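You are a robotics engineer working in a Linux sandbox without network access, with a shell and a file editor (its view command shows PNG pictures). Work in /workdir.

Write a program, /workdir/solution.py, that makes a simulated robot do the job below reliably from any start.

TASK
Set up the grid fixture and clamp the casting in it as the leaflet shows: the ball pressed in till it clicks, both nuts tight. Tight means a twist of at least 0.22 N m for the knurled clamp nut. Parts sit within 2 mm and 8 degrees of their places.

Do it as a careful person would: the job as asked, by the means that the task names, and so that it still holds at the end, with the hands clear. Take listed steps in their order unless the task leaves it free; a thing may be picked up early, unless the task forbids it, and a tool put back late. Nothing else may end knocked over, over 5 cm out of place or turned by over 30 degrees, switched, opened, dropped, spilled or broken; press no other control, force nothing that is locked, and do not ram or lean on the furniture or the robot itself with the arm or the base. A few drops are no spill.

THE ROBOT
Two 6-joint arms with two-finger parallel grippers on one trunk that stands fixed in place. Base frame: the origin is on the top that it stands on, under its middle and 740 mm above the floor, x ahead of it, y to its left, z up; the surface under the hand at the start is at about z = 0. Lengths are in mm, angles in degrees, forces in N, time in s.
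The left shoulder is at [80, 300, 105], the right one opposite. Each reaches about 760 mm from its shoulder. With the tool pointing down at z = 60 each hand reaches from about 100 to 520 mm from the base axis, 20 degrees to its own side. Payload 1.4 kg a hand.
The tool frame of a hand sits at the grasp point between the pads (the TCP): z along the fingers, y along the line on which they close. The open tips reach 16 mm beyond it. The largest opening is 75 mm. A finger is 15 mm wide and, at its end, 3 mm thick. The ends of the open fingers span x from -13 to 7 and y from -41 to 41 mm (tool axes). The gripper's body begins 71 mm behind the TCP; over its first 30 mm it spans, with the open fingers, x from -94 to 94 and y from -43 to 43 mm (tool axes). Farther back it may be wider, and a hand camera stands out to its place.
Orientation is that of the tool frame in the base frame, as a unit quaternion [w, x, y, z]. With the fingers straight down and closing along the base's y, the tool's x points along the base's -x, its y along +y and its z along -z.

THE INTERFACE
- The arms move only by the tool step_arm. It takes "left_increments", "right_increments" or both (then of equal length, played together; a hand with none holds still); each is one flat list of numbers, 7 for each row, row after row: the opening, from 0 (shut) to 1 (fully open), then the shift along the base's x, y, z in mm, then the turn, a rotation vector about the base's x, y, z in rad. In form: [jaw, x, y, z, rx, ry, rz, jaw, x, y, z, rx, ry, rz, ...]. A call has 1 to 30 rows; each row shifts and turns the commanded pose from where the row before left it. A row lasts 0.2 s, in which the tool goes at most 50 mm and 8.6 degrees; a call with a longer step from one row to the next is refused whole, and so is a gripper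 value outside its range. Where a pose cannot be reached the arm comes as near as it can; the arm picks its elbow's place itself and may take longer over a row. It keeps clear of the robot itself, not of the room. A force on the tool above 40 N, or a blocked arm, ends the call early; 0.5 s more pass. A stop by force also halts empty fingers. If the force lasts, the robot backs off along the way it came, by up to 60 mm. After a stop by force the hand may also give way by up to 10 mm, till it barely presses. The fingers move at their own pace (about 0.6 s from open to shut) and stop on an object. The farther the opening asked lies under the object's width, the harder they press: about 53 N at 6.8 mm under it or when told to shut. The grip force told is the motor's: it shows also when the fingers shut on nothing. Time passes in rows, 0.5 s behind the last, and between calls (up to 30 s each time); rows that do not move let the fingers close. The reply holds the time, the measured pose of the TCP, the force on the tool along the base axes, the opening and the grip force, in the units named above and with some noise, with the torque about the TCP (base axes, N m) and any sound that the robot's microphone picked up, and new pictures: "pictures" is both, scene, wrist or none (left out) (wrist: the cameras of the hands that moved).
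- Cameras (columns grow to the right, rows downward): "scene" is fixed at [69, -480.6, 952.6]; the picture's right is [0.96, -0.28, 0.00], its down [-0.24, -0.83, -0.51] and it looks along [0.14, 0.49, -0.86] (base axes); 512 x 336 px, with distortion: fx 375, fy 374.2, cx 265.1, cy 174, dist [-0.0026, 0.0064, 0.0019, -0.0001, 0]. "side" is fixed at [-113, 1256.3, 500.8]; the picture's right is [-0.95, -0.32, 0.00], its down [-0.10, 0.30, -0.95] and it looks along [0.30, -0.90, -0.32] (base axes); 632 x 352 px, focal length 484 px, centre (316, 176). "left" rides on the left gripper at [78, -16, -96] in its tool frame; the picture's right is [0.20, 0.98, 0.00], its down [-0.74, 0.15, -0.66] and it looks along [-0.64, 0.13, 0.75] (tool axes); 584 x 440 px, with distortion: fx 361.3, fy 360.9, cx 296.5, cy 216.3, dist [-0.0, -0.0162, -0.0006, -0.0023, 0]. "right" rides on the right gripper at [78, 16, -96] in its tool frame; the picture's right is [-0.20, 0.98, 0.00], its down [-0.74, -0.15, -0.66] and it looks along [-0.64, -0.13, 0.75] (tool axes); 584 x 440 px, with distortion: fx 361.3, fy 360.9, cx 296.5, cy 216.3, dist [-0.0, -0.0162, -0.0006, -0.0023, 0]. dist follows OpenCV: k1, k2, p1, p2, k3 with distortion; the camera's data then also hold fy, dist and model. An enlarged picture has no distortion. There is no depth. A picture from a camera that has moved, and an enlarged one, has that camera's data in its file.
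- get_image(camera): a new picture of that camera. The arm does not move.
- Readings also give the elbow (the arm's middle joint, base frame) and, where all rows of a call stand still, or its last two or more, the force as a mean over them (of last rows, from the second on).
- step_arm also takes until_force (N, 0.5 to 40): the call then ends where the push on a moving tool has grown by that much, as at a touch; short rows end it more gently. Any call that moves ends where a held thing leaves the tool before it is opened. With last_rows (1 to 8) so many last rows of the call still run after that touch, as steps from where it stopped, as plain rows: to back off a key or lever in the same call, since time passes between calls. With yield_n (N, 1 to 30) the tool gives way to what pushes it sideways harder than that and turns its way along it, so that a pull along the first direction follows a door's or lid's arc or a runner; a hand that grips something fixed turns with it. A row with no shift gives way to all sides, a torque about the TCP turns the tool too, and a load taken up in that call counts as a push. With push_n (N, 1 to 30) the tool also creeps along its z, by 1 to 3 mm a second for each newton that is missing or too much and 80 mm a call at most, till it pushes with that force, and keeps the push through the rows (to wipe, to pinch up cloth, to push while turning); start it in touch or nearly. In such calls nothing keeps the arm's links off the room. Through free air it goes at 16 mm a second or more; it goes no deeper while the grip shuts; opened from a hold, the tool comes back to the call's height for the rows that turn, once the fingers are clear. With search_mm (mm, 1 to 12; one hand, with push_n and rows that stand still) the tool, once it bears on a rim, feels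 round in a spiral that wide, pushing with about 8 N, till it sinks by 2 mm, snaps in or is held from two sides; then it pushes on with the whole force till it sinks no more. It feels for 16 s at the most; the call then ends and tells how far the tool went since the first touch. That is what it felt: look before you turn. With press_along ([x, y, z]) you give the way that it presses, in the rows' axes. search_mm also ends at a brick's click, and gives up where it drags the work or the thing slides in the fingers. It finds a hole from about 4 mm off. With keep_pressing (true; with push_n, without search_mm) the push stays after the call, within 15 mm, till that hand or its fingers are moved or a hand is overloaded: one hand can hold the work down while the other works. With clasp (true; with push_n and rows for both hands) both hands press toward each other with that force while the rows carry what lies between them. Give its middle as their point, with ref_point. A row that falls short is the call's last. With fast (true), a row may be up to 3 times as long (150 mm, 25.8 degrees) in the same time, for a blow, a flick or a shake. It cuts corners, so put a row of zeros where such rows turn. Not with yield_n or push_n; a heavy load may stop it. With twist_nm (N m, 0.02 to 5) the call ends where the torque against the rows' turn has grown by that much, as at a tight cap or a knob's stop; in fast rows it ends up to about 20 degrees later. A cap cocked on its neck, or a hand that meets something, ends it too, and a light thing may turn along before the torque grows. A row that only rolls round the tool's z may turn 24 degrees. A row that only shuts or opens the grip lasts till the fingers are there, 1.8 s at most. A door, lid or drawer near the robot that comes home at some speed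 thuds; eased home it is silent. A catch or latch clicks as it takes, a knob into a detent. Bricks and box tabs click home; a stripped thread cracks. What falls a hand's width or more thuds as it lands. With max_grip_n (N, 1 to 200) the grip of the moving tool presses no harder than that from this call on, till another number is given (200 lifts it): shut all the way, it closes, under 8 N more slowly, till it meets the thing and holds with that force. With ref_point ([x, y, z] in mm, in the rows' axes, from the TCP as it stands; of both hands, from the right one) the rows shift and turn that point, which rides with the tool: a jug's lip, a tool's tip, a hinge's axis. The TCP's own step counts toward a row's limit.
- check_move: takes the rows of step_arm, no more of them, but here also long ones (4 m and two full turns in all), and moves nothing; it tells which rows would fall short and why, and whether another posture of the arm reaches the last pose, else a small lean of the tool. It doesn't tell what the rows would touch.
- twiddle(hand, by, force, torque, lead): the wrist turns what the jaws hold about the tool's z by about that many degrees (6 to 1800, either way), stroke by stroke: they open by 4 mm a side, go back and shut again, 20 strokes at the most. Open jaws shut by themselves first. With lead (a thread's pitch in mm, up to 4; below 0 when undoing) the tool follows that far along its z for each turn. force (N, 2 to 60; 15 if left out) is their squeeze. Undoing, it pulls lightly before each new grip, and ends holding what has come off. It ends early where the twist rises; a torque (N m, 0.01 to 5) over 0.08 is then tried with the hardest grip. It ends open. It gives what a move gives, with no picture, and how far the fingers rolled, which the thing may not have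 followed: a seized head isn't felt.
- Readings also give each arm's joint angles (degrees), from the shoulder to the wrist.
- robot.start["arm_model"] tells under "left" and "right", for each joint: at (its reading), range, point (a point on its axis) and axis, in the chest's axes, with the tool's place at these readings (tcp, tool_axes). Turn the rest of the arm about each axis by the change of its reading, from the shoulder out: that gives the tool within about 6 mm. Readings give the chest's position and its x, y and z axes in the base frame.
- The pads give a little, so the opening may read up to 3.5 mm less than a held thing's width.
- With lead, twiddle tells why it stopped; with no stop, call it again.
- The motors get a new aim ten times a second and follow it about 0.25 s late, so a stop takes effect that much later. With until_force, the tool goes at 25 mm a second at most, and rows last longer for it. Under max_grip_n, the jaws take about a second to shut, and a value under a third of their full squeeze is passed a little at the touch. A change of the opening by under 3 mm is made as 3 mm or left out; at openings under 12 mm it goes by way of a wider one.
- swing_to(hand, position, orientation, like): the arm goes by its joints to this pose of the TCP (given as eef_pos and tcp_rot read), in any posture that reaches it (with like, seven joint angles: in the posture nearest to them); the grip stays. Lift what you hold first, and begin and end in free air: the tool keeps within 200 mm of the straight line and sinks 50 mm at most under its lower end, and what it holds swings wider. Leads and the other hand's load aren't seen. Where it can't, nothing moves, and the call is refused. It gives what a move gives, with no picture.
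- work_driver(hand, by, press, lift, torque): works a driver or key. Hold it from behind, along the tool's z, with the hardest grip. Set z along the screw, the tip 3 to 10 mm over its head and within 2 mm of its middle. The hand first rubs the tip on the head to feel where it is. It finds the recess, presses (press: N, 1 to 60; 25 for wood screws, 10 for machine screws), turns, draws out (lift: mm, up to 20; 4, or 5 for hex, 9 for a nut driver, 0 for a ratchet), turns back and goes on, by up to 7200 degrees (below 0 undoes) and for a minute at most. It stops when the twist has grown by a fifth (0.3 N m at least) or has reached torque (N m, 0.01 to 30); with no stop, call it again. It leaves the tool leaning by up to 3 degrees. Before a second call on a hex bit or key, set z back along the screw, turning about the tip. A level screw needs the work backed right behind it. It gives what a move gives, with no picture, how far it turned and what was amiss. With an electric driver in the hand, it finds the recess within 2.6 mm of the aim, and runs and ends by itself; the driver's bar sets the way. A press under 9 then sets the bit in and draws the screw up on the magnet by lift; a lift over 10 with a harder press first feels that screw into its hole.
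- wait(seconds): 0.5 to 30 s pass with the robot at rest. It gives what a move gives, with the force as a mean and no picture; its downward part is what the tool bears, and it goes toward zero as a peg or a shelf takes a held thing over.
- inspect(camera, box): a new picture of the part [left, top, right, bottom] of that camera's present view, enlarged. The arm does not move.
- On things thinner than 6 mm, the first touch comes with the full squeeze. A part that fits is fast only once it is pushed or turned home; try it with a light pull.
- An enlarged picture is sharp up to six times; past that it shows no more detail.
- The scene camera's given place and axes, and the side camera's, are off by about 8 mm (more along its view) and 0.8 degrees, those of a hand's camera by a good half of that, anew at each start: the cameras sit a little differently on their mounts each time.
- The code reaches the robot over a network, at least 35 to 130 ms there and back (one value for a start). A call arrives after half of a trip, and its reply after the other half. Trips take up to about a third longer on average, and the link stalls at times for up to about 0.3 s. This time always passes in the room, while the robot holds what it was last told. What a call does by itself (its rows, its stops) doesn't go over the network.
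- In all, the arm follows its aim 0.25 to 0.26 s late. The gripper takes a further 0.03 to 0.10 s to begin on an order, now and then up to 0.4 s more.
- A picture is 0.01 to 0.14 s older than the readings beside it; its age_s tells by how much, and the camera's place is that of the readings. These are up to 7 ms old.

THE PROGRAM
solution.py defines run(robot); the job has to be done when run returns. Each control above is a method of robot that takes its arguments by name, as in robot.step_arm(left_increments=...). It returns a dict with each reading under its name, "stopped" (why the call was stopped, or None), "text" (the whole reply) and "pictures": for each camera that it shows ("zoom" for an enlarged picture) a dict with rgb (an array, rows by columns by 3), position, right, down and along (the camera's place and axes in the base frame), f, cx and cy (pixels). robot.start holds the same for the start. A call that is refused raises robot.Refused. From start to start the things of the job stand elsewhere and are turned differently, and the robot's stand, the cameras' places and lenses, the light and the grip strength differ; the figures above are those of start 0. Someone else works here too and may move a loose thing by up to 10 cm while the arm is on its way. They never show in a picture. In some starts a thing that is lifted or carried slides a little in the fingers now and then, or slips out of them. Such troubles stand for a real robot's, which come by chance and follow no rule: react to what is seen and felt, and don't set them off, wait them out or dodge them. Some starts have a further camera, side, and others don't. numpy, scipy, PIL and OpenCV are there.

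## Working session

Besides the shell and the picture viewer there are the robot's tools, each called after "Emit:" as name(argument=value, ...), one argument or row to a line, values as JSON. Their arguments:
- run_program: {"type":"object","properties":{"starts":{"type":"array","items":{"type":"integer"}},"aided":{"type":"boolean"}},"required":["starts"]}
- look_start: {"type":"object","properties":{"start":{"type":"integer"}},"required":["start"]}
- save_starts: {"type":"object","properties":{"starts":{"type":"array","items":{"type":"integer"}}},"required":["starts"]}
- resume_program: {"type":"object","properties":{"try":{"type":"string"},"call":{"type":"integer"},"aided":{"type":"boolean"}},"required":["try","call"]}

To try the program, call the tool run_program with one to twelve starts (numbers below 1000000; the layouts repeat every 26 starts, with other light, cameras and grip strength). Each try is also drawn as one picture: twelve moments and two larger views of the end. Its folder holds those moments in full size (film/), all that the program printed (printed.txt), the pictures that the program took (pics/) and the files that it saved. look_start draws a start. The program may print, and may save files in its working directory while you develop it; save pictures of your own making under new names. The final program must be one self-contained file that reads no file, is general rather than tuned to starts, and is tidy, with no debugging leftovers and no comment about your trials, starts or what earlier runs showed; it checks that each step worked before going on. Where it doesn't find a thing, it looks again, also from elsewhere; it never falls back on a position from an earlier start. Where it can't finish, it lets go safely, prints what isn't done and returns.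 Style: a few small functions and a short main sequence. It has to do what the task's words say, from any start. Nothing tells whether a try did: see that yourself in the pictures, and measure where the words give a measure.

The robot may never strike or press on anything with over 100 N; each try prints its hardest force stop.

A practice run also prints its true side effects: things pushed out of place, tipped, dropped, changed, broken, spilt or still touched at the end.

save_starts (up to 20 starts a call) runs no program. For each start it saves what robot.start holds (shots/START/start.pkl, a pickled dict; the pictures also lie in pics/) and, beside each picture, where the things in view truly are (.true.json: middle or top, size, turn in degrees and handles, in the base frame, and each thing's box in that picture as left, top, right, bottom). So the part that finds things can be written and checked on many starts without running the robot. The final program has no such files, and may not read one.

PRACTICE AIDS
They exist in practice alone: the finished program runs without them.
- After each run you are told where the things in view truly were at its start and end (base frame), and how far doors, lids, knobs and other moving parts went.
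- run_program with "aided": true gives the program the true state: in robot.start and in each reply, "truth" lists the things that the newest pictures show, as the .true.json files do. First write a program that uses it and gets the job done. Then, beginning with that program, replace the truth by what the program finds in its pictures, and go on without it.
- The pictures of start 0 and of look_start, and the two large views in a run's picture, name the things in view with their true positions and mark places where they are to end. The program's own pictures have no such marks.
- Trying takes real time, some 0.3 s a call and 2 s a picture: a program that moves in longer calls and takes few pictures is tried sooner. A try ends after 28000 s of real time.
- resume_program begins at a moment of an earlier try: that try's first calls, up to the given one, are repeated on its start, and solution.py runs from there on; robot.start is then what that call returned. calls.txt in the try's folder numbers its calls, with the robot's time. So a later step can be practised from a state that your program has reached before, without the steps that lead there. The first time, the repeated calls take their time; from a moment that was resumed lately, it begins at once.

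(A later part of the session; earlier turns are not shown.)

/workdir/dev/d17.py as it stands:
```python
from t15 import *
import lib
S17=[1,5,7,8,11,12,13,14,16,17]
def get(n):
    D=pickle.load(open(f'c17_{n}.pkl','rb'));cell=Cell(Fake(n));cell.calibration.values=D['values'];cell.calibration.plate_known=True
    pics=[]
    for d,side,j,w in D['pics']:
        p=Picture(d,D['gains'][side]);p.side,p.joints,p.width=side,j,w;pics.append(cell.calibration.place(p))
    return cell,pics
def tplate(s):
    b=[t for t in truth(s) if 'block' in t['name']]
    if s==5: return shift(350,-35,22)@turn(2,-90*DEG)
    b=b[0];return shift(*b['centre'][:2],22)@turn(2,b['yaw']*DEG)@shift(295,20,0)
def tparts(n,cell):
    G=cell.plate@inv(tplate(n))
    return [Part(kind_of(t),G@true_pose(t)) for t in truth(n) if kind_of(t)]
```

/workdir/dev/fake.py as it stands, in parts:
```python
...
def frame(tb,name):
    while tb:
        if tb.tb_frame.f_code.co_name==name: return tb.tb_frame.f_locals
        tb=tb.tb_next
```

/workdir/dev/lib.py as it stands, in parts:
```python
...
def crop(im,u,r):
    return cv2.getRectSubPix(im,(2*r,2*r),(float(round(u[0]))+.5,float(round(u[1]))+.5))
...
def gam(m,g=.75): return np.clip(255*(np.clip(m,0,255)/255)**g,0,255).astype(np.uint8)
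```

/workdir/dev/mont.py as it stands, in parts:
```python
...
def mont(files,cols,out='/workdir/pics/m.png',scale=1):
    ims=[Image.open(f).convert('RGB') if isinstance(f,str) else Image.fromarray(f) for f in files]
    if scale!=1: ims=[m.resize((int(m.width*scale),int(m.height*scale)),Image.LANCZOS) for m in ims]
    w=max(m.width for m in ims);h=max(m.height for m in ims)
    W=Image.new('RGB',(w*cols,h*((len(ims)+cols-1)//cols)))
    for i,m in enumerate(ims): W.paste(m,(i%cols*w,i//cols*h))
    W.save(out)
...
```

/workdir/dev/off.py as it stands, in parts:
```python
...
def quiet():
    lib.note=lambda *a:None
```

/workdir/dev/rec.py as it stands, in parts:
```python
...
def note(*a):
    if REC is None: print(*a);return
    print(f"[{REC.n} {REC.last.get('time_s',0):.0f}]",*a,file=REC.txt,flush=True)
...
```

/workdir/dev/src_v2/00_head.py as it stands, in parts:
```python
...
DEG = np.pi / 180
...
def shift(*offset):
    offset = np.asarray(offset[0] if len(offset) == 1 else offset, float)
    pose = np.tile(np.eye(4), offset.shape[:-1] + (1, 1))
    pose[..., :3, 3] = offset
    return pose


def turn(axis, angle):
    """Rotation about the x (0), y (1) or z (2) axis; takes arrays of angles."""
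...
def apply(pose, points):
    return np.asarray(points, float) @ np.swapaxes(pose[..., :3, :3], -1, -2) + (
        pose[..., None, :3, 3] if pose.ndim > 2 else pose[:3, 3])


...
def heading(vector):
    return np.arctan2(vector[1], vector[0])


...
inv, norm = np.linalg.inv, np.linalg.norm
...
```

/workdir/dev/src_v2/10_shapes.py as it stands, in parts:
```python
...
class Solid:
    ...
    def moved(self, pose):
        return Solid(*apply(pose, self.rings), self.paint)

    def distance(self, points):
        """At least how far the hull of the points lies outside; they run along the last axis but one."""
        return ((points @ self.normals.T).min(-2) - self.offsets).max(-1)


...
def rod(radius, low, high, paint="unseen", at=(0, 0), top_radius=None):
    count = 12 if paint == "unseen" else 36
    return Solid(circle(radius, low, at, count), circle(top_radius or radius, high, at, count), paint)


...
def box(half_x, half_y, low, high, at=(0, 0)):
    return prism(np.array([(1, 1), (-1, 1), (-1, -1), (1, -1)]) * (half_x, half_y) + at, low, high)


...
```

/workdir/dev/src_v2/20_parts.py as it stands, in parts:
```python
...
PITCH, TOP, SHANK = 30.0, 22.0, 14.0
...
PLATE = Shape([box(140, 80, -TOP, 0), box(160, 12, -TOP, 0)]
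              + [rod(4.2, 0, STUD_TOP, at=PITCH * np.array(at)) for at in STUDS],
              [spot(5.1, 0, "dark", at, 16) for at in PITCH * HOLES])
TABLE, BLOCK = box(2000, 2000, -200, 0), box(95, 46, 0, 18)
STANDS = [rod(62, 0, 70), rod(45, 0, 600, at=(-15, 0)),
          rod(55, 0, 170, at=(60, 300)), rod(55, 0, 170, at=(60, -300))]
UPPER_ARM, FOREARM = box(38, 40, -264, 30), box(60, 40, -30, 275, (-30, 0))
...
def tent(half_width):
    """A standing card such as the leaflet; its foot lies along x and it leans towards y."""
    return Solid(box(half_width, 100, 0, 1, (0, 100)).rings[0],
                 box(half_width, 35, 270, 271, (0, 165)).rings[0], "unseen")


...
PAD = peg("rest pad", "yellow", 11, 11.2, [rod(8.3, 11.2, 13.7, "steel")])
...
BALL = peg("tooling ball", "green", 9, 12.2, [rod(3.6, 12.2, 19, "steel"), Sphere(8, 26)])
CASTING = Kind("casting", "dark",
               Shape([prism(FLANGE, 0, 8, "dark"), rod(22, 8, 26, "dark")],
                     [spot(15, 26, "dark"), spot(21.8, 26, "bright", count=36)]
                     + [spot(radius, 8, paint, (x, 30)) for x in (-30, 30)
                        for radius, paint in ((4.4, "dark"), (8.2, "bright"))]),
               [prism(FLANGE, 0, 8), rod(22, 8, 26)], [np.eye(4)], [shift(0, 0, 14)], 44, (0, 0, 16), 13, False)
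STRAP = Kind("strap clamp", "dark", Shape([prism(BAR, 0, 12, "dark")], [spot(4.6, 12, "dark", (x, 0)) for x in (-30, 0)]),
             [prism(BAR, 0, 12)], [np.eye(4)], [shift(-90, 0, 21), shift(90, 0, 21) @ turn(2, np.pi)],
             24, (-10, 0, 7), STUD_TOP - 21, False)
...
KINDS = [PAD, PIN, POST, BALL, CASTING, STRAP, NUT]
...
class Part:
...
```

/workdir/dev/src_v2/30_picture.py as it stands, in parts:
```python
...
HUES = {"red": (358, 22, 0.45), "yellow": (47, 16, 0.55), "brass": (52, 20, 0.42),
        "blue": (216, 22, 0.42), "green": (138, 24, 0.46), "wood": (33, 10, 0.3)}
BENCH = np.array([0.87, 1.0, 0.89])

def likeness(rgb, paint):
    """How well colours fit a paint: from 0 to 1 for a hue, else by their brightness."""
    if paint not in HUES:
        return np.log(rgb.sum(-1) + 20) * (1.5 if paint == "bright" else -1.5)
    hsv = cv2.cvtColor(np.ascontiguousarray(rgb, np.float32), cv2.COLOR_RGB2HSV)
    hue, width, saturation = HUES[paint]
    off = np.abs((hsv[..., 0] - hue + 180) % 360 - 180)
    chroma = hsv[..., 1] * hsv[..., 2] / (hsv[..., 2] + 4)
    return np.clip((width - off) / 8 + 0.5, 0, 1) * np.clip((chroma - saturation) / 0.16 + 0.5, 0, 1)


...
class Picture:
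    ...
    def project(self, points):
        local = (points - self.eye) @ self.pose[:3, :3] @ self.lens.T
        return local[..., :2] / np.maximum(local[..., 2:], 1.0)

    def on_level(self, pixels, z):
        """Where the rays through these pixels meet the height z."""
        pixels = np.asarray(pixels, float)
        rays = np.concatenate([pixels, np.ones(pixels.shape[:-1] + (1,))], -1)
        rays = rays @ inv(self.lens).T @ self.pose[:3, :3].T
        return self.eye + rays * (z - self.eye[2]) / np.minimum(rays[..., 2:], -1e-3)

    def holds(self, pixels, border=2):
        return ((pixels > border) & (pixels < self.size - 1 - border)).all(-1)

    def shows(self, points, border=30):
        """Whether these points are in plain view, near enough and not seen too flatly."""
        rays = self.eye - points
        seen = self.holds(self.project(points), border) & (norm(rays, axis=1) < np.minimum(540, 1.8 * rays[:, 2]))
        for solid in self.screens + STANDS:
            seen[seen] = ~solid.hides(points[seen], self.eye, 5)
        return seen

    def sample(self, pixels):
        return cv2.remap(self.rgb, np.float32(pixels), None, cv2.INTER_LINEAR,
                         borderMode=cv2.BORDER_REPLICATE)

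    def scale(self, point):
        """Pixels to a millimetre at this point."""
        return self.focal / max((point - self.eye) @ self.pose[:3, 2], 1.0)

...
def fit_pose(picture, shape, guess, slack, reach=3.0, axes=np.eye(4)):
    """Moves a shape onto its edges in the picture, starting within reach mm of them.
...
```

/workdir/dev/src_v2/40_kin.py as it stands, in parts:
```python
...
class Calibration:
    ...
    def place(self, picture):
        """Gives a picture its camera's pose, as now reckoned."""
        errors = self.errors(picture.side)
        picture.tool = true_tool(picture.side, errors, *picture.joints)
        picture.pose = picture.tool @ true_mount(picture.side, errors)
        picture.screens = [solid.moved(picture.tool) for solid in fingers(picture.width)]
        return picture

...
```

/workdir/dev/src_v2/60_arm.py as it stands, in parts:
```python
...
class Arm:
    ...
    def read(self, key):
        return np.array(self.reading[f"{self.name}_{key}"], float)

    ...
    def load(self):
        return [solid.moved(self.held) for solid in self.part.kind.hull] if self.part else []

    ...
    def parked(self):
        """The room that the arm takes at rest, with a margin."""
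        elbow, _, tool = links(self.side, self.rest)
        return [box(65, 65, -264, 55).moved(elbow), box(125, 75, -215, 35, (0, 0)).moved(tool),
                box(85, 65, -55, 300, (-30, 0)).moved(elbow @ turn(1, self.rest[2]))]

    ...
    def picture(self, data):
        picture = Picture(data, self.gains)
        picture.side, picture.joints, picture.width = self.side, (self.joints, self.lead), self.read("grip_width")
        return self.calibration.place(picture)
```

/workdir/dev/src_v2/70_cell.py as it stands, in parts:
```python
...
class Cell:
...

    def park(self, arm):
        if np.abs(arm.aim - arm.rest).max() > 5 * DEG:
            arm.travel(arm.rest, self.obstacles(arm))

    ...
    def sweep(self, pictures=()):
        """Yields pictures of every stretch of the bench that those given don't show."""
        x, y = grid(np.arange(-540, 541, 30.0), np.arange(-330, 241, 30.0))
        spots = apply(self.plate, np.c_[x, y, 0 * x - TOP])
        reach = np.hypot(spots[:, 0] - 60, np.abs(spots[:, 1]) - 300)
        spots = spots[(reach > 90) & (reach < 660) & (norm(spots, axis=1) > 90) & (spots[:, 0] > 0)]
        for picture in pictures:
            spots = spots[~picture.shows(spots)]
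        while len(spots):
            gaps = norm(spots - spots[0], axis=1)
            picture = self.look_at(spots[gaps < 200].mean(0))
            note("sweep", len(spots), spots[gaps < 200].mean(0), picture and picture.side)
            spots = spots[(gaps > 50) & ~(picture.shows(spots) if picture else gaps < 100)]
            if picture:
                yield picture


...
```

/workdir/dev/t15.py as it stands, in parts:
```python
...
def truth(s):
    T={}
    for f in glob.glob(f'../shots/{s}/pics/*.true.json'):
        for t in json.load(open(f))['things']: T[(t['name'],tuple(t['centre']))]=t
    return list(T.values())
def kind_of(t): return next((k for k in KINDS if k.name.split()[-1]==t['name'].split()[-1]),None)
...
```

View /workdir/pics/m.png

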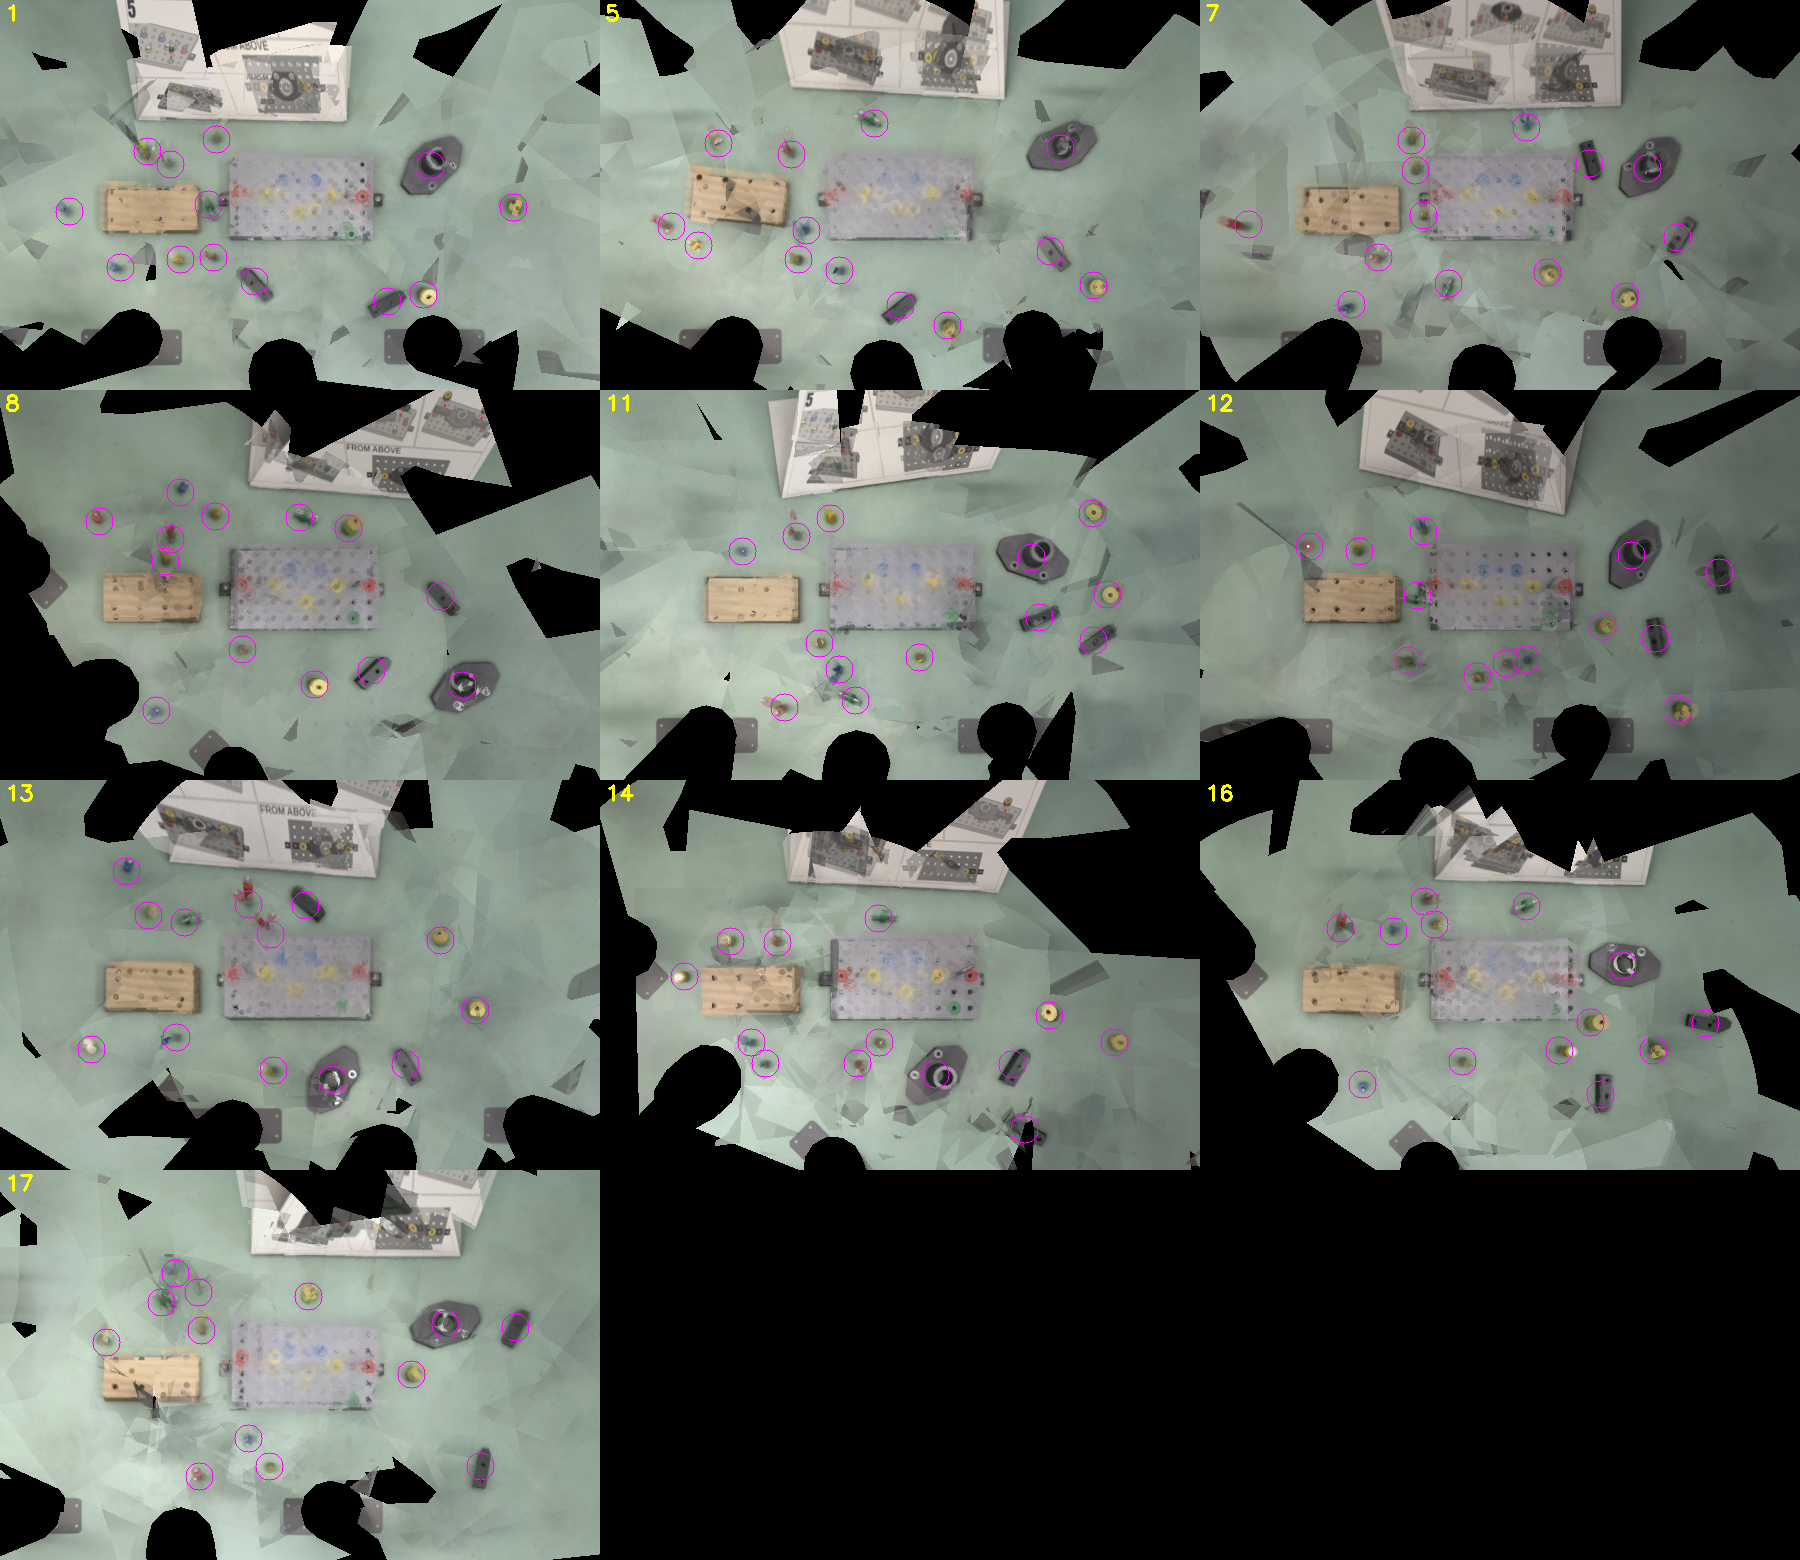

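```bash
cd /workdir/dev; cat > t25.py <<'E'
from d17 import *
ims=[]
for n,i in [(1,2),(1,10),(12,14),(12,3),(14,20),(17,18),(13,12),(8,5)]:
    cell,pics=get(n);p=pics[i]
    l=np.log(p.rgb+4);g=l[...,1]-(l[...,0]+l[...,2])/2
    v=np.dstack([np.clip(-(g-.06)/.08,0,1),np.clip((g-.06)/.08,0,1),np.clip((g-.25)/.1,0,1)])*255
    ims+=[gam(p.rgb),v.astype(np.uint8)]
mont(ims,4,scale=.75)
E
python3 t25.py
```

```text
(no output)
```

View /workdir/pics/m.png

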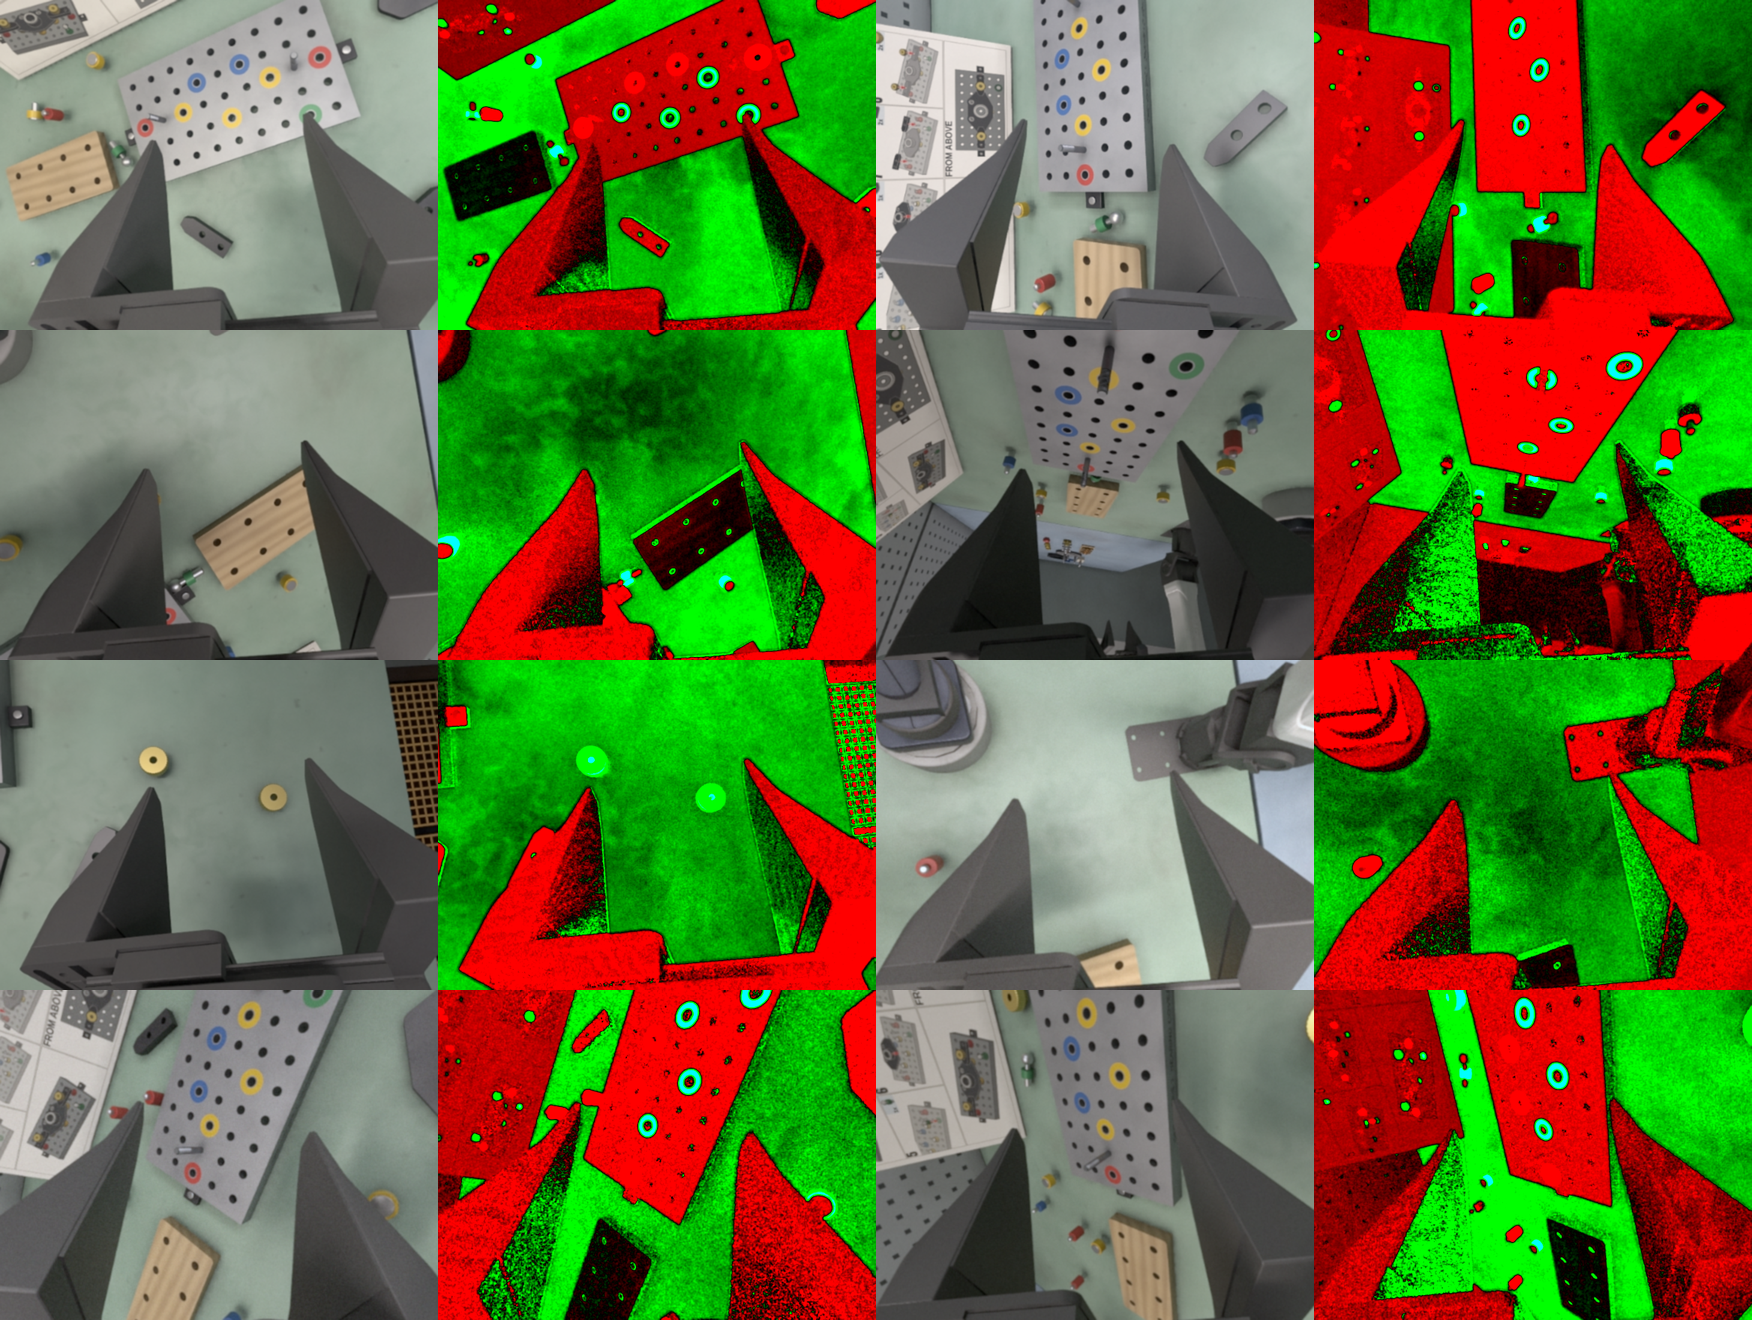

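```bash
cd /workdir/dev; python3 - <<'E'
import re
p='src/30_picture.py';s=open(p).read()
s=s.replace('''def likeness(rgb, paint):
    """How well colours fit a paint: from 0 to 1 for a hue, else by their brightness."""
    if paint not in HUES:
        return np.log(rgb.sum(-1) + 20) * (1.5 if paint == "bright" else -1.5)
''','''def greyness(rgb):
    """From -1 for the bench's green to 1 for steel, paper and black."""
    return np.clip((0.045 - np.log(rgb + 4) @ np.float32([-0.5, 1, -0.5])) / 0.035, -1, 1)


def likeness(rgb, paint):
    """How well colours fit a paint: from 0 to 1 for a hue, else by their brightness."""
    if paint not in HUES:
        brightness = 1.5 * np.log(rgb.sum(-1) + 20)
        return brightness if paint == "bright" else 0.2 * greyness(rgb) - brightness
''')
s=s.replace('''    def shows(self, points, border=30):
        """Whether these points are in plain view, near enough and not seen too flatly."""
        rays = self.eye - points
        seen = self.holds(self.project(points), border) & (norm(rays, axis=1) < np.minimum(540, 1.8 * rays[:, 2]))
        for solid in self.screens + STANDS:
''','''    def shows(self, points, screens, border=3):
        """Whether these points are in plain view, near enough and not seen too flatly."""
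        rays = self.eye - points
        seen = self.holds(self.project(points), border) & (norm(rays, axis=-1) < np.minimum(540, 1.8 * rays[..., 2]))
        for solid in self.screens + screens:
''')
open(p,'w').write(s)
p='src/20_parts.py';s=open(p).read()
s=s.replace('''STANDS = [rod(62, 0, 70), rod(45, 0, 600, at=(-15, 0)),
          rod(55, 0, 170, at=(60, 300)), rod(55, 0, 170, at=(60, -300))]''','''STANDS = [rod(62, 0, 70), rod(45, 0, 600, at=(-15, 0))] + [
    solid for y in (300, -300) for solid in (rod(55, 0, 170, at=(60, y)), box(37, 101, 0, 8, (60, y)))]''')
open(p,'w').write(s)
E
cat > src/55_spot.py <<'E'
# ---------------------------------------------------------------- finding loose things

STEP = 3.0
CHART = np.stack(np.meshgrid(np.arange(-546, 547, STEP), np.arange(-360, 430, STEP), [-TOP]), -1)[:, :, 0]
STILL = 1e-3  # the slack of what is known not to move


def match_outline(evidence, solid, angles, least):
    """Poses on the chart, best first, where the evidence fills a solid's outline but not the band round it."""
    half, scores = int(solid.radius / STEP) + 6, []
    for angle in angles:
        corners = apply(turn(2, angle), solid.rings[0])[:, :2] / STEP + half
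        inside = cv2.fillConvexPoly(np.zeros((2 * half + 1,) * 2, np.float32), np.int32(16 * corners), 1, shift=4)
        band = cv2.dilate(inside, np.ones((9, 9))) - inside
        scores.append(cv2.filter2D(np.float32(evidence), -1, inside / inside.sum() - band / band.sum(),
                                   borderType=cv2.BORDER_CONSTANT))
    best, angles = np.max(scores, 0), angles[np.argmax(scores, 0)]
    peaks = (best > least) & (best == cv2.dilate(best, np.ones((half, half))))
    note("match", best.max())
    return (shift(CHART[peaks]) @ turn(2, angles[peaks]))[np.argsort(-best[peaks])]


def blobs(picture, paint):
    """The middles of the patches of this paint that are about as large as a small part."""
    middles = []
    mask = np.uint8(likeness(picture.rgb, paint) > 0.5)
    for outline in cv2.findContours(mask, cv2.RETR_EXTERNAL, cv2.CHAIN_APPROX_SIMPLE)[0]:
        moments = cv2.moments(cv2.convexHull(outline))
        middle = np.array([moments["m10"], moments["m01"]]) / max(moments["m00"], 1)
        if 60 < moments["m00"] / picture.scale(picture.on_level(middle, 20)) ** 2 < 1600:
            middles.append(middle)
    return np.reshape(middles, (-1, 2))


def postures(kind, picture, pixel, level):
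    """The poses in which a round part could rest at this level with its body at this pixel."""
    poses = []
    for rest in kind.rests:
        for angle in DEG * np.arange(0, 360, 30 if abs(rest[2, 2]) < 0.5 else 360):
            pose = shift(0, 0, level) @ turn(2, angle) @ rest
            body = apply(pose, kind.grip)
            poses.append(shift(picture.on_level(pixel, body[2]) - body) @ pose)
    return poses


def best_fit(picture, kind, guesses, reach):
    """The part that bears out best one of these guesses of how it rests."""
    fits = [fit_pose(picture, kind.shape, guess,
                     [6, 6, 0.7, STILL, STILL, STILL if kind.round and abs(guess[2, 2]) > 0.5 else 0.3], reach)
            for guess in guesses]
    best = max(fits, key=lambda fit: fit.support)
    return Part(kind, best.pose, best.support)
E
cat > t26.py <<'E'
from d17 import *
ims=[]
for n in S17:
    cell,pics=get(n);t=time.time()
    P=apply(cell.plate,CHART);scr=STANDS+[s.moved(cell.plate) for s in PLATE.solids]
    g=[];w=[]
    for p in pics:
        ok=p.shows(P,scr);g.append(ok*greyness(p.sample(p.project(P))))
        ok=p.shows(P+18*Z,scr);w.append(ok*(2*likeness(p.sample(p.project(P+18*Z)),'wood')-1))
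    g=np.clip(np.sum(np.where(np.array(g)<0,2,1)*g,0),-1,1);w=np.clip(np.sum(w,0),-1,1)
    B=match_outline(w,BLOCK,DEG*np.arange(0,180,2),.5)[0]
    Lf=match_outline(g,box(210,50,0,1,(0,50)),DEG*np.arange(-30,31,1),.3)[0]
    T=inv(tplate(n))
    print(n,round(time.time()-t,1),B[:2,3],heading(B[:,0])/DEG,Lf[:2,3],heading(Lf[:,0])/DEG,[(apply(T,t['centre']),t['yaw']-heading(tplate(n)[:,0])/DEG) for t in truth(n) if not kind_of(t)])
    m=np.uint8(np.dstack([127+127*g,127+127*w,0*g]))
    for S,Q in((BLOCK,B),(tent(210),Lf)):
        cv2.polylines(m,[np.int32((apply(Q,S.rings[0])-CHART[0,0])[:,:2]/STEP)],True,(255,255,255))
    ims.append(m[::-1].copy())
mont(ims,4,scale=1.3)
E
python3 t26.py
```

```text
match 1.8822584
match 1.1202706
1 3.9 [-297.  -21.] 0.0 [-117.  162.] -1.0 [(array([-295.,  -20.,  -13.]), np.float64(0.0)), (array([-115.,  254.,  111.]), np.float64(-1.0))]
match 1.5441569
match 0.9250204
5 3.9 [-321.    0.] 174.0 [ -3. 216.] -3.0 [(array([-319.,   -1.,  -13.]), np.float64(-5.0)), (array([  2., 306., 111.]), np.float64(-3.0))]
match 1.8106788
match 0.99506146
7 3.5 [-297.  -21.] 0.0 [ 30. 183.] 1.0 [(array([-295.,  -20.,  -13.]), np.float64(0.0)), (array([ 28., 276., 111.]), np.float64(2.0))]
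match 1.9290277
match 0.8060691
8 3.4 [-297.  -21.] 0.0 [105. 195.] -4.0 [(array([-295.,  -20.,  -13.]), np.float64(0.0)), (array([110.88, 285.47, 111.  ]), np.float64(-4.0))]
match 1.7596078
match 1.0168712
11 3.6 [-294.  -21.] 0.0 [-30. 216.] 8.0 [(array([-295.,  -20.,  -13.]), np.float64(0.0)), (array([-45., 306., 111.]), np.float64(8.0))]
match 1.8155513
match 1.0417975
12 3.8 [-294.  -21.] 0.0 [-78. 198.] -13.0 [(array([-295.,  -20.,  -13.]), np.float64(0.0)), (array([-56., 286., 111.]), np.float64(-12.0))]
match 1.8503942
match 1.0342306
13 4.0 [-291.  -21.] 0.0 [-54. 222.] -5.0 [(array([-295.,  -20.,  -13.]), np.float64(0.0))]
match 1.7004702
match 1.1482887
14 3.4 [-297.  -21.] 0.0 [-12. 189.] -3.0 [(array([-295.,  -20.,  -13.]), np.float64(0.0)), (array([-10.04, 279.11, 111.  ]), np.float64(-3.0))]
match 1.8334042
match 1.0211675
16 3.6 [-294.  -21.] 0.0 [ 81. 195.] -1.0 [(array([-295.,  -20.,  -13.]), np.float64(0.0)), (array([ 80.47, 289.01, 111.  ]), np.float64(-2.0))]
match 1.5237639
match 1.0699981
17 4.4 [-297.  -18.] 0.0 [108. 228.] -2.0 [(array([-295.,  -20.,  -13.]), np.float64(0.0)), (array([113., 321., 111.]), np.float64(-1.0))]
```

View /workdir/pics/m.png

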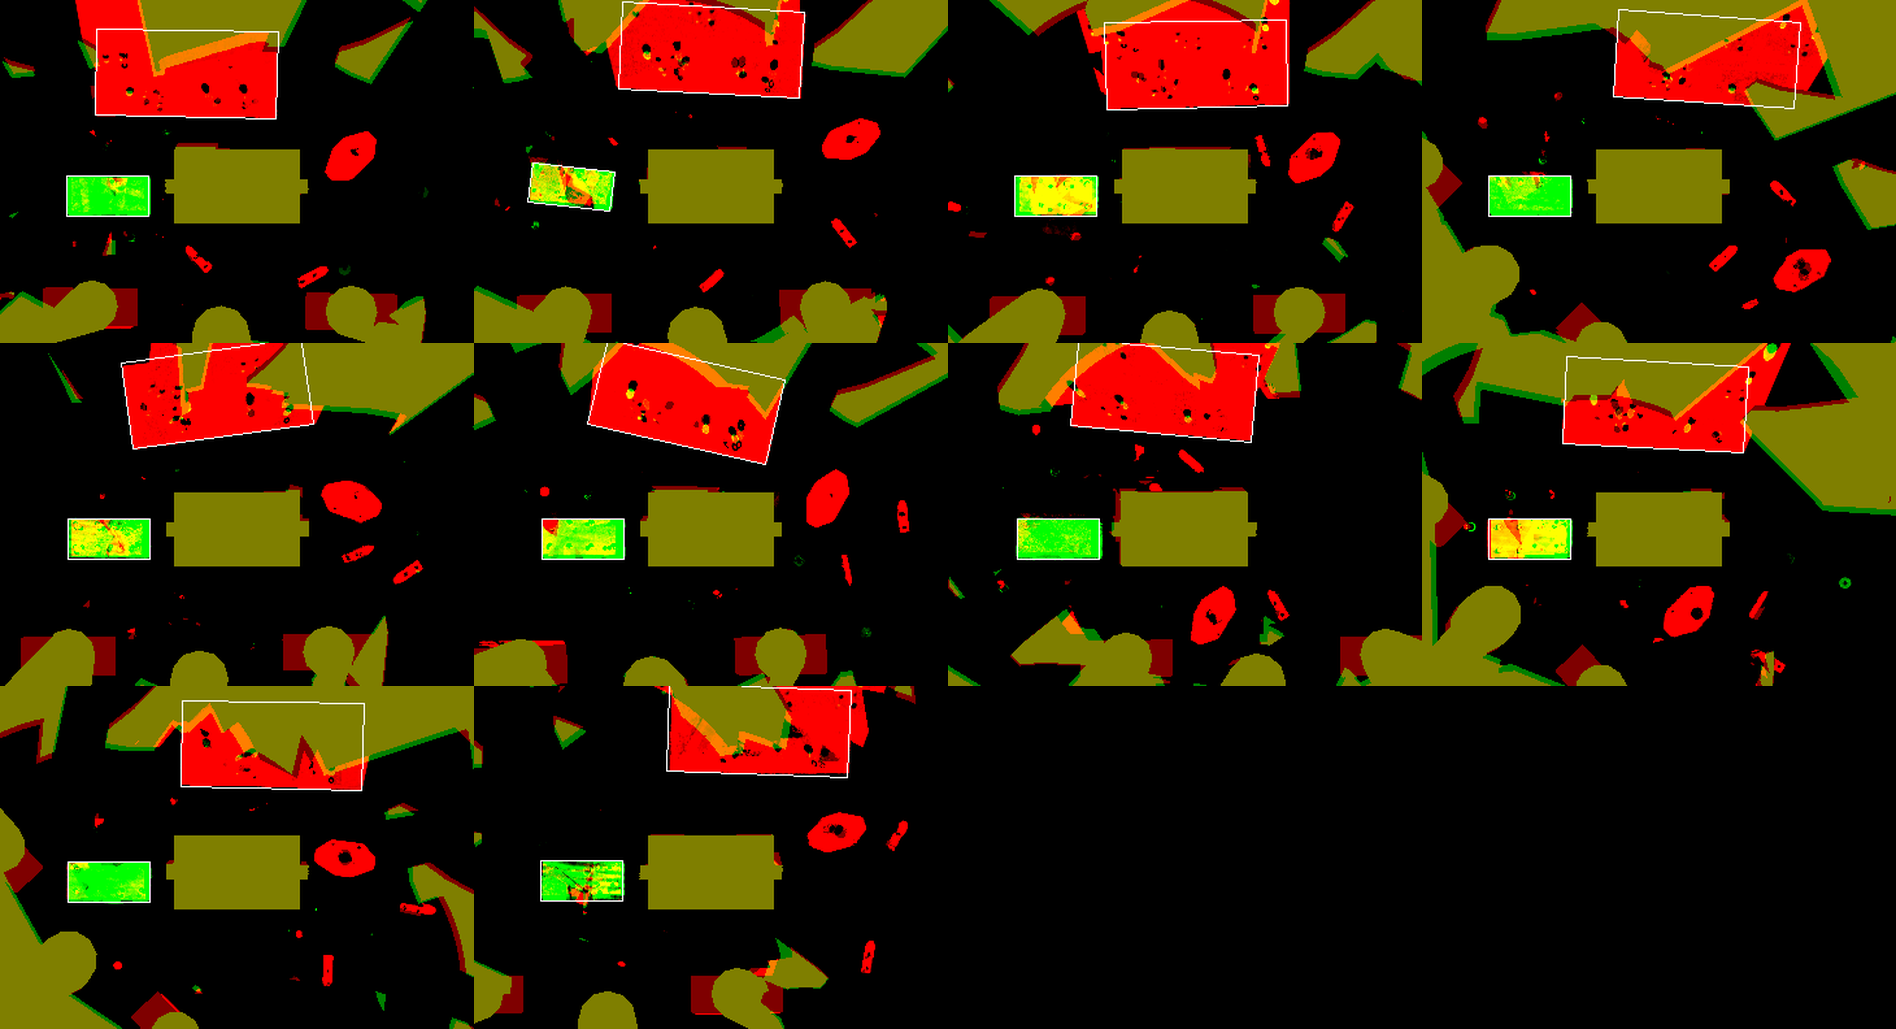

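```bash
cd /workdir/dev; sed -i 's/"wood": (33, 10, 0.3)/"wood": (35, 15, 0.24)/' src/30_picture.py
python3 - <<'E'
p='src/70_cell.py';s=open(p).read()
s=s.replace('''    def park(self, arm):''','''    def chart(self, picture, points, screens):
        """The picture's colours at points of the plate's frame, and whether each point is seen."""
        points = apply(self.plate, points)
        return picture.sample(picture.project(points)), picture.shows(points, screens)

    def find_furniture(self, pictures):
        """Places the leaflet and the wooden block."""
        plate = [solid.moved(self.plate) for solid in PLATE.solids]
        paper = wood = 0
        for picture in pictures:
            colours, seen = self.chart(picture, CHART, STANDS + plate)
            paper += seen * (1.5 * greyness(colours) - 0.5)
            colours, seen = self.chart(picture, CHART + 18 * Z, STANDS + plate)
            wood += seen * (2 * likeness(colours, "wood") - 1)
        blocks = match_outline(np.clip(wood, -1, 1), BLOCK, DEG * np.arange(0, 180, 2), 0.7)
        feet = match_outline(np.clip(paper, -1, 1), box(210, 50, 0, 1, (0, 50)), DEG * np.arange(-30, 31), 0.4)
        self.floors = [TABLE, plate[0]] + [BLOCK.moved(self.plate @ pose) for pose in blocks[:1]]
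        self.furniture = self.furniture[:1] + plate[1:] + [tent(215).moved(self.plate @ pose) for pose in feet[:1]]

    def levels(self, points):
        """The height of what lies under points of the base frame."""
        flat = points[..., None, :] * [1, 1, 0]
        return np.max([(floor.distance(flat) < 1e-6) * floor.points[:, 2].max() for floor in self.floors], 0)

    def spot_parts(self, picture):
        """The loose parts in a picture."""
        screens = STANDS + self.furniture + self.floors[1:] + [
            solid for arm in self.arms if arm.side != picture.side for solid in arm.parked()] + [
            solid.moved(part.pose) for part in self.parts if part.seated for solid in part.kind.hull]
        rings = apply(self.plate, [place[:3, 3] for kind in KINDS[:4] for place in kind.places])
        found = []
        for kind in KINDS:
            if not kind.round:
                continue
            for pixel in blobs(picture, kind.paint):
                guesses = []
                for floor in self.floors:
                    level = floor.points[:, 2].max()
                    point = picture.on_level(pixel, level + 12)[None]
                    if (self.levels(point) == level and picture.shows(point, screens)
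                            and np.abs(apply(inv(self.plate), point)[0, 0]) < 546
                            and norm(picture.on_level(pixel, TOP) - rings, axis=1).min() > 9):
                        guesses += postures(kind, picture, pixel, level)
                if guesses:
                    found.append(best_fit(picture, kind, guesses, 4))
        ground = CHART + self.levels(apply(self.plate, CHART))[..., None] * Z
        colours, seen = self.chart(picture, ground + 10 * Z, screens)
        raised_, value = ground[..., 2] > -TOP, colours.max(2)
        usual = cv2.dilate(value * (raised_ & seen), np.ones((31, 31)))
        dark = seen * np.where(raised_, np.clip((0.6 - value / (usual + 1)) / 0.1, -1, 1), greyness(colours))
        for kind in (CASTING, STRAP):
            for pose in match_outline(dark, kind.hull[0], DEG * np.arange(0, 180, 10), 0.9):
                pose = self.plate @ pose
                pose[2, 3] = self.levels(pose[:3, 3])
                flip = shift(-7 * (kind is STRAP), 0, 0) @ turn(2, np.pi)
                found.append(best_fit(picture, kind, [pose, pose @ flip], 7))
        return found

    def park(self, arm):''')
s=s.replace("picture.shows(spots)","picture.shows(spots, STANDS, 30)")
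open(p,'w').write(s)
E
cat > t27.py <<'E'
from d17 import *
quiet()
for n in map(int,sys.argv[1:]):
    cell,pics=get(n);cell.furniture=[box(2000, 200, -TOP, 900, (0, 610)).moved(cell.plate)];cell.find_furniture(pics);t=time.time()
    R=[cell.spot_parts(p) for p in pics]
    pickle.dump([[(KINDS.index(f.kind),f.pose,f.support) for f in r] for r in R],open(f'det_{n}.pkl','wb'))
    print(n,round(time.time()-t))
E
cat > t28.py <<'E'
from d17 import *
for n in map(int,sys.argv[1:]):
    cell,pics=get(n);R=pickle.load(open(f'det_{n}.pkl','rb'));T=tparts(n,cell)
    D=[(i,Part(KINDS[k],P,s)) for i,r in enumerate(R) for k,P,s in r];used=set();print('START',n)
    for t in T:
        o=[]
        for j,(i,f) in enumerate(D):
            d=norm(apply(f.pose,f.kind.grip)-apply(t.pose,t.kind.grip))
            if f.kind is t.kind and d<25:
                used.add(j);ax=2 if t.kind.round else 0;a=np.degrees(np.arccos(np.clip(f.pose[:3,ax]@t.pose[:3,ax],-1,1)))
                o.append((f.support,f'{f.support:.2f}/{d:.0f}'+(f'/{a:.0f}!' if a>12 else '')))
        print(' ',t.kind.name.split()[-1],round(t.pose[2,2]),*[x for _,x in sorted(o)[::-1][:9]])
    F=[]
    for j,(i,f) in enumerate(D):
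        if j not in used:
            c=apply(f.pose,f.kind.grip);t=min(T,key=lambda t:norm(apply(t.pose,t.kind.grip)-c));near=norm(apply(t.pose,t.kind.grip)-c)
            F.append((f.support,f"{f.kind.name.split()[-1]}:{f.support:.2f}@{i}"+(f"={t.kind.name.split()[-1]}" if near<30 else str(apply(inv(cell.plate),c).round().astype(int)))))
    print('  false',len(F),*[x for _,x in sorted(F)[::-1][:12]])
E
export OMP_NUM_THREADS=1 OPENBLAS_NUM_THREADS=1; (python3 t27.py 1 5 7 8 11 & python3 t27.py 12 13 14 16 17; wait); python3 t28.py 1 5 7 8 11
```

```text
1 17
5 19
7 21
8 19
11 17
12 22
13 17
14 18
16 23
17 27
START 1
  pad 1 0.59/2 0.49/13/90! 0.34/10/90!
  pad 0 0.67/12/90! 0.65/10/91! 0.46/12/154!
  pad 1 0.44/16/180! 0.38/11/90! 0.35/12/90! 0.28/15/180!
  pin 1 0.71/3 0.47/5
  pin 1 0.85/3 0.78/4
  post 1 0.76/1 0.76/1 0.72/4 0.68/3 0.35/4 0.27/12/90!
  post 1 0.76/2 0.69/1 0.67/1 0.60/3
  casting 1 0.86/1 0.80/3 0.71/3 0.71/3 0.11/24/153!
  clamp 1 0.91/3 0.84/1 0.79/3 0.09/20/95!
  clamp 1 0.99/1 0.91/1 0.86/3 0.85/1
  ball 0
  nut 1 0.77/3 0.14/11
  nut 1 0.82/2 0.76/2
  false 25 pad:0.54@24[ 493 -614  -11] clamp:0.29@10[-283  -28    3] clamp:0.27@21[218  46 -15] clamp:0.26@0[282 107 -15] clamp:0.26@1[218  51 -15] clamp:0.25@0[216  49 -15] clamp:0.24@23[285 110 -15] clamp:0.22@19[107   5   7] nut:0.22@2=pad clamp:0.22@19[249  22 -15] clamp:0.21@21[114  34   7] clamp:0.21@20[285 112 -15]
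START 5
  pad 1 0.44/18/90!
  pad -1 0.70/7 0.56/3
  pad 1 0.44/21/180! 0.37/11/90! 0.36/11/90! 0.29/15/180!
  pin 1 0.73/2 0.73/0 0.73/1 0.70/1 0.60/2 0.60/1 0.52/1 0.46/14/90!
  pin 1 0.83/1 0.79/1 0.61/1
  post 1 0.71/2 0.67/1 0.66/1 0.63/3
  post 1 0.59/9 0.47/6
  casting 1 0.80/3 0.75/1 0.72/1 0.63/2
  clamp 1 0.89/1 0.88/2 0.57/2 0.36/3
  clamp 1 0.99/2 0.99/1 0.99/2 0.90/2 0.83/2 0.83/1
  ball 0 0.29/2/33!
  nut 1 0.87/2 0.76/1 0.66/1
  nut 1 0.84/4 0.82/3
  false 27 pad:0.59@26[ 480 -584  -11] post:0.46@6[113  -1   9] clamp:0.36@13[-330  106  -15] nut:0.35@26[ 532 -560   -8] clamp:0.34@2[ 78 -32   7] nut:0.32@26[ 500 -592   -8] clamp:0.30@12[-312   -8    3] nut:0.30@26[ 533 -530   -8] nut:0.29@16=pad clamp:0.27@22[318 134 -15] nut:0.26@16=pad clamp:0.24@2[270  99 -15]
START 7
  pad 1 0.52/20/180! 0.49/20/180! 0.47/14/90! 0.39/12/90! 0.32/11/90!
  pad 1 0.45/13/90! 0.45/12/90! 0.36/5
  pad 1 0.62/1 0.58/1 0.57/1 0.54/1 0.29/19/90!
  pin 1 0.73/21/90! 0.70/0 0.68/1 0.68/1 0.64/1 0.59/1
  pin 1 0.61/4 0.55/6
  post 1 0.69/8 0.68/6
  post 1 0.59/4 0.57/5 0.50/2
  casting 1 0.93/2 0.78/4 0.75/0
  clamp 1 1.00/1 0.99/1 0.97/2 0.86/1 0.62/1
  clamp 1 0.76/5 0.76/5 0.44/3
  ball 0
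  nut 1 0.86/2 0.82/4 0.78/4 0.08/9
  nut 1 0.96/2 0.84/4 0.83/1 0.80/1 0.80/1 0.36/2
  false 48 pad:0.67@20[ 389 -423  -11] pad:0.63@23[ 505 -624  -11] pad:0.53@23[ 529 -640  -11] pad:0.47@5[-120  -30   21] post:0.38@19[130   7   9] pad:0.35@5=nut pad:0.33@3=nut clamp:0.32@2[-138 -263  -15] clamp:0.30@5[ 194 -231  -15] pad:0.29@21=nut pad:0.28@9=nut pad:0.28@1=nut
START 8
  pad 1 0.67/2 0.63/2 0.54/2 0.50/14/90! 0.38/10/90!
  pad 1 0.79/1 0.39/16/180!
  pad 1 0.85/0 0.73/15/180! 0.70/0 0.62/0 0.53/1 0.52/20/180! 0.38/16/180!
  pin 1 0.69/2
  pin 1 0.74/2 0.71/2 0.50/18/90!
  post 1 0.77/4 0.73/2 0.68/2
  post 1 0.70/2 0.70/2 0.66/2
  casting 1 0.77/2 0.72/1
  clamp 1 0.96/1 0.67/3
  clamp 1 0.99/1 0.99/1 0.99/1 0.99/1 0.99/1 0.85/1
  ball 0
  nut 1 0.92/1 0.83/1
  nut 1 0.87/2 0.86/2 0.81/2 0.78/1 0.77/1 0.73/1
  false 47 pad:0.48@5=nut pad:0.48@18[  87 -437  -11] post:0.46@21[ 364 -519  -13] pad:0.43@23[ 462 -614  -11] pad:0.42@5=nut pad:0.41@13=nut post:0.40@23[ 443 -623  -13] nut:0.38@21[ 324 -542   -8] pad:0.32@8[-222  -64    7] clamp:0.30@21[ 282 -197  -15] pad:0.29@0=nut nut:0.29@19[ 199 -415   -8]
START 11
  pad -1 0.76/1 0.72/1 0.64/1
  pad 1 0.49/14/90! 0.37/12/90! 0.29/11/90!
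  pad 1 0.73/1 0.65/0 0.61/0 0.58/0 0.57/16/180! 0.41/12/90! 0.41/12/90! 0.39/10/90!
  pin 1 0.71/1
  pin 1 0.73/1 0.69/0
  post 1 0.81/1 0.64/1
  post 1 0.73/0 0.71/0 0.67/1 0.54/1
  casting 1 0.83/1 0.78/1
  clamp 1 0.85/3 0.81/1 0.68/2
  clamp 1 0.96/1 0.80/2 0.79/3
  ball 0
  nut 1 0.85/1 0.66/3
  nut 1 0.86/2 0.83/0
  false 32 post:0.55@22[ 404 -473  -13] post:0.49@22[ 441 -478  -13] clamp:0.34@0[294  70 -15] clamp:0.32@5[-6 26  7] clamp:0.28@23[306  70 -15] nut:0.28@9=pad clamp:0.26@0[ 78 -32   7] nut:0.26@8=pad nut:0.26@9=pad nut:0.25@3=pad clamp:0.25@0[317 -24 -15] clamp:0.23@1[236  91 -15]
```

```bash
cd /workdir/dev; cat > t29.py <<'E'
from d17 import *
ims=[]
for n in [1,5,7,8,12,17]:
    cell,pics=get(n)
    for K in (PAD,BALL):
      c=0
      for t in tparts(n,cell):
        if t.kind is not K: continue
        P=apply(t.pose,K.grip)[None];k=0
        for p in pics:
            if p.shows(P,STANDS,30)[0] and k<(2 if K is PAD else 3):
                k+=1;u=p.project(P)[0];a=crop(p.rgb,u,30)
                hsv=cv2.cvtColor(a,cv2.COLOR_RGB2HSV);m=likeness(a,K.paint)
                if K is BALL: print(n,hsv[27:34,27:34].reshape(-1,3).mean(0))
                ims+=[cv2.resize(x,None,fx=2.2,fy=2.2,interpolation=cv2.INTER_CUBIC) for x in (gam(a),np.uint8(np.dstack([m*255]*3)))]
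mont(ims,14)
E
python3 t29.py
```

```text
1 [120.66   0.33  87.75]
1 [133.72   0.42  99.48]
1 [132.69   0.39 103.23]
5 [129.13   0.38 115.66]
5 [135.31   0.38 113.76]
7 [131.85   0.43  90.98]
7 [134.26   0.34 114.02]
7 [126.37   0.31 112.75]
8 [132.64   0.35 118.13]
8 [131.01   0.36 106.81]
8 [131.63   0.43  85.87]
12 [143.21   0.22  59.85]
12 [86.74  0.28 34.17]
12 [136.31   0.43  99.04]
17 [120.58   0.14  98.7 ]
17 [130.72   0.34 140.92]
17 [130.5    0.29  99.07]
```

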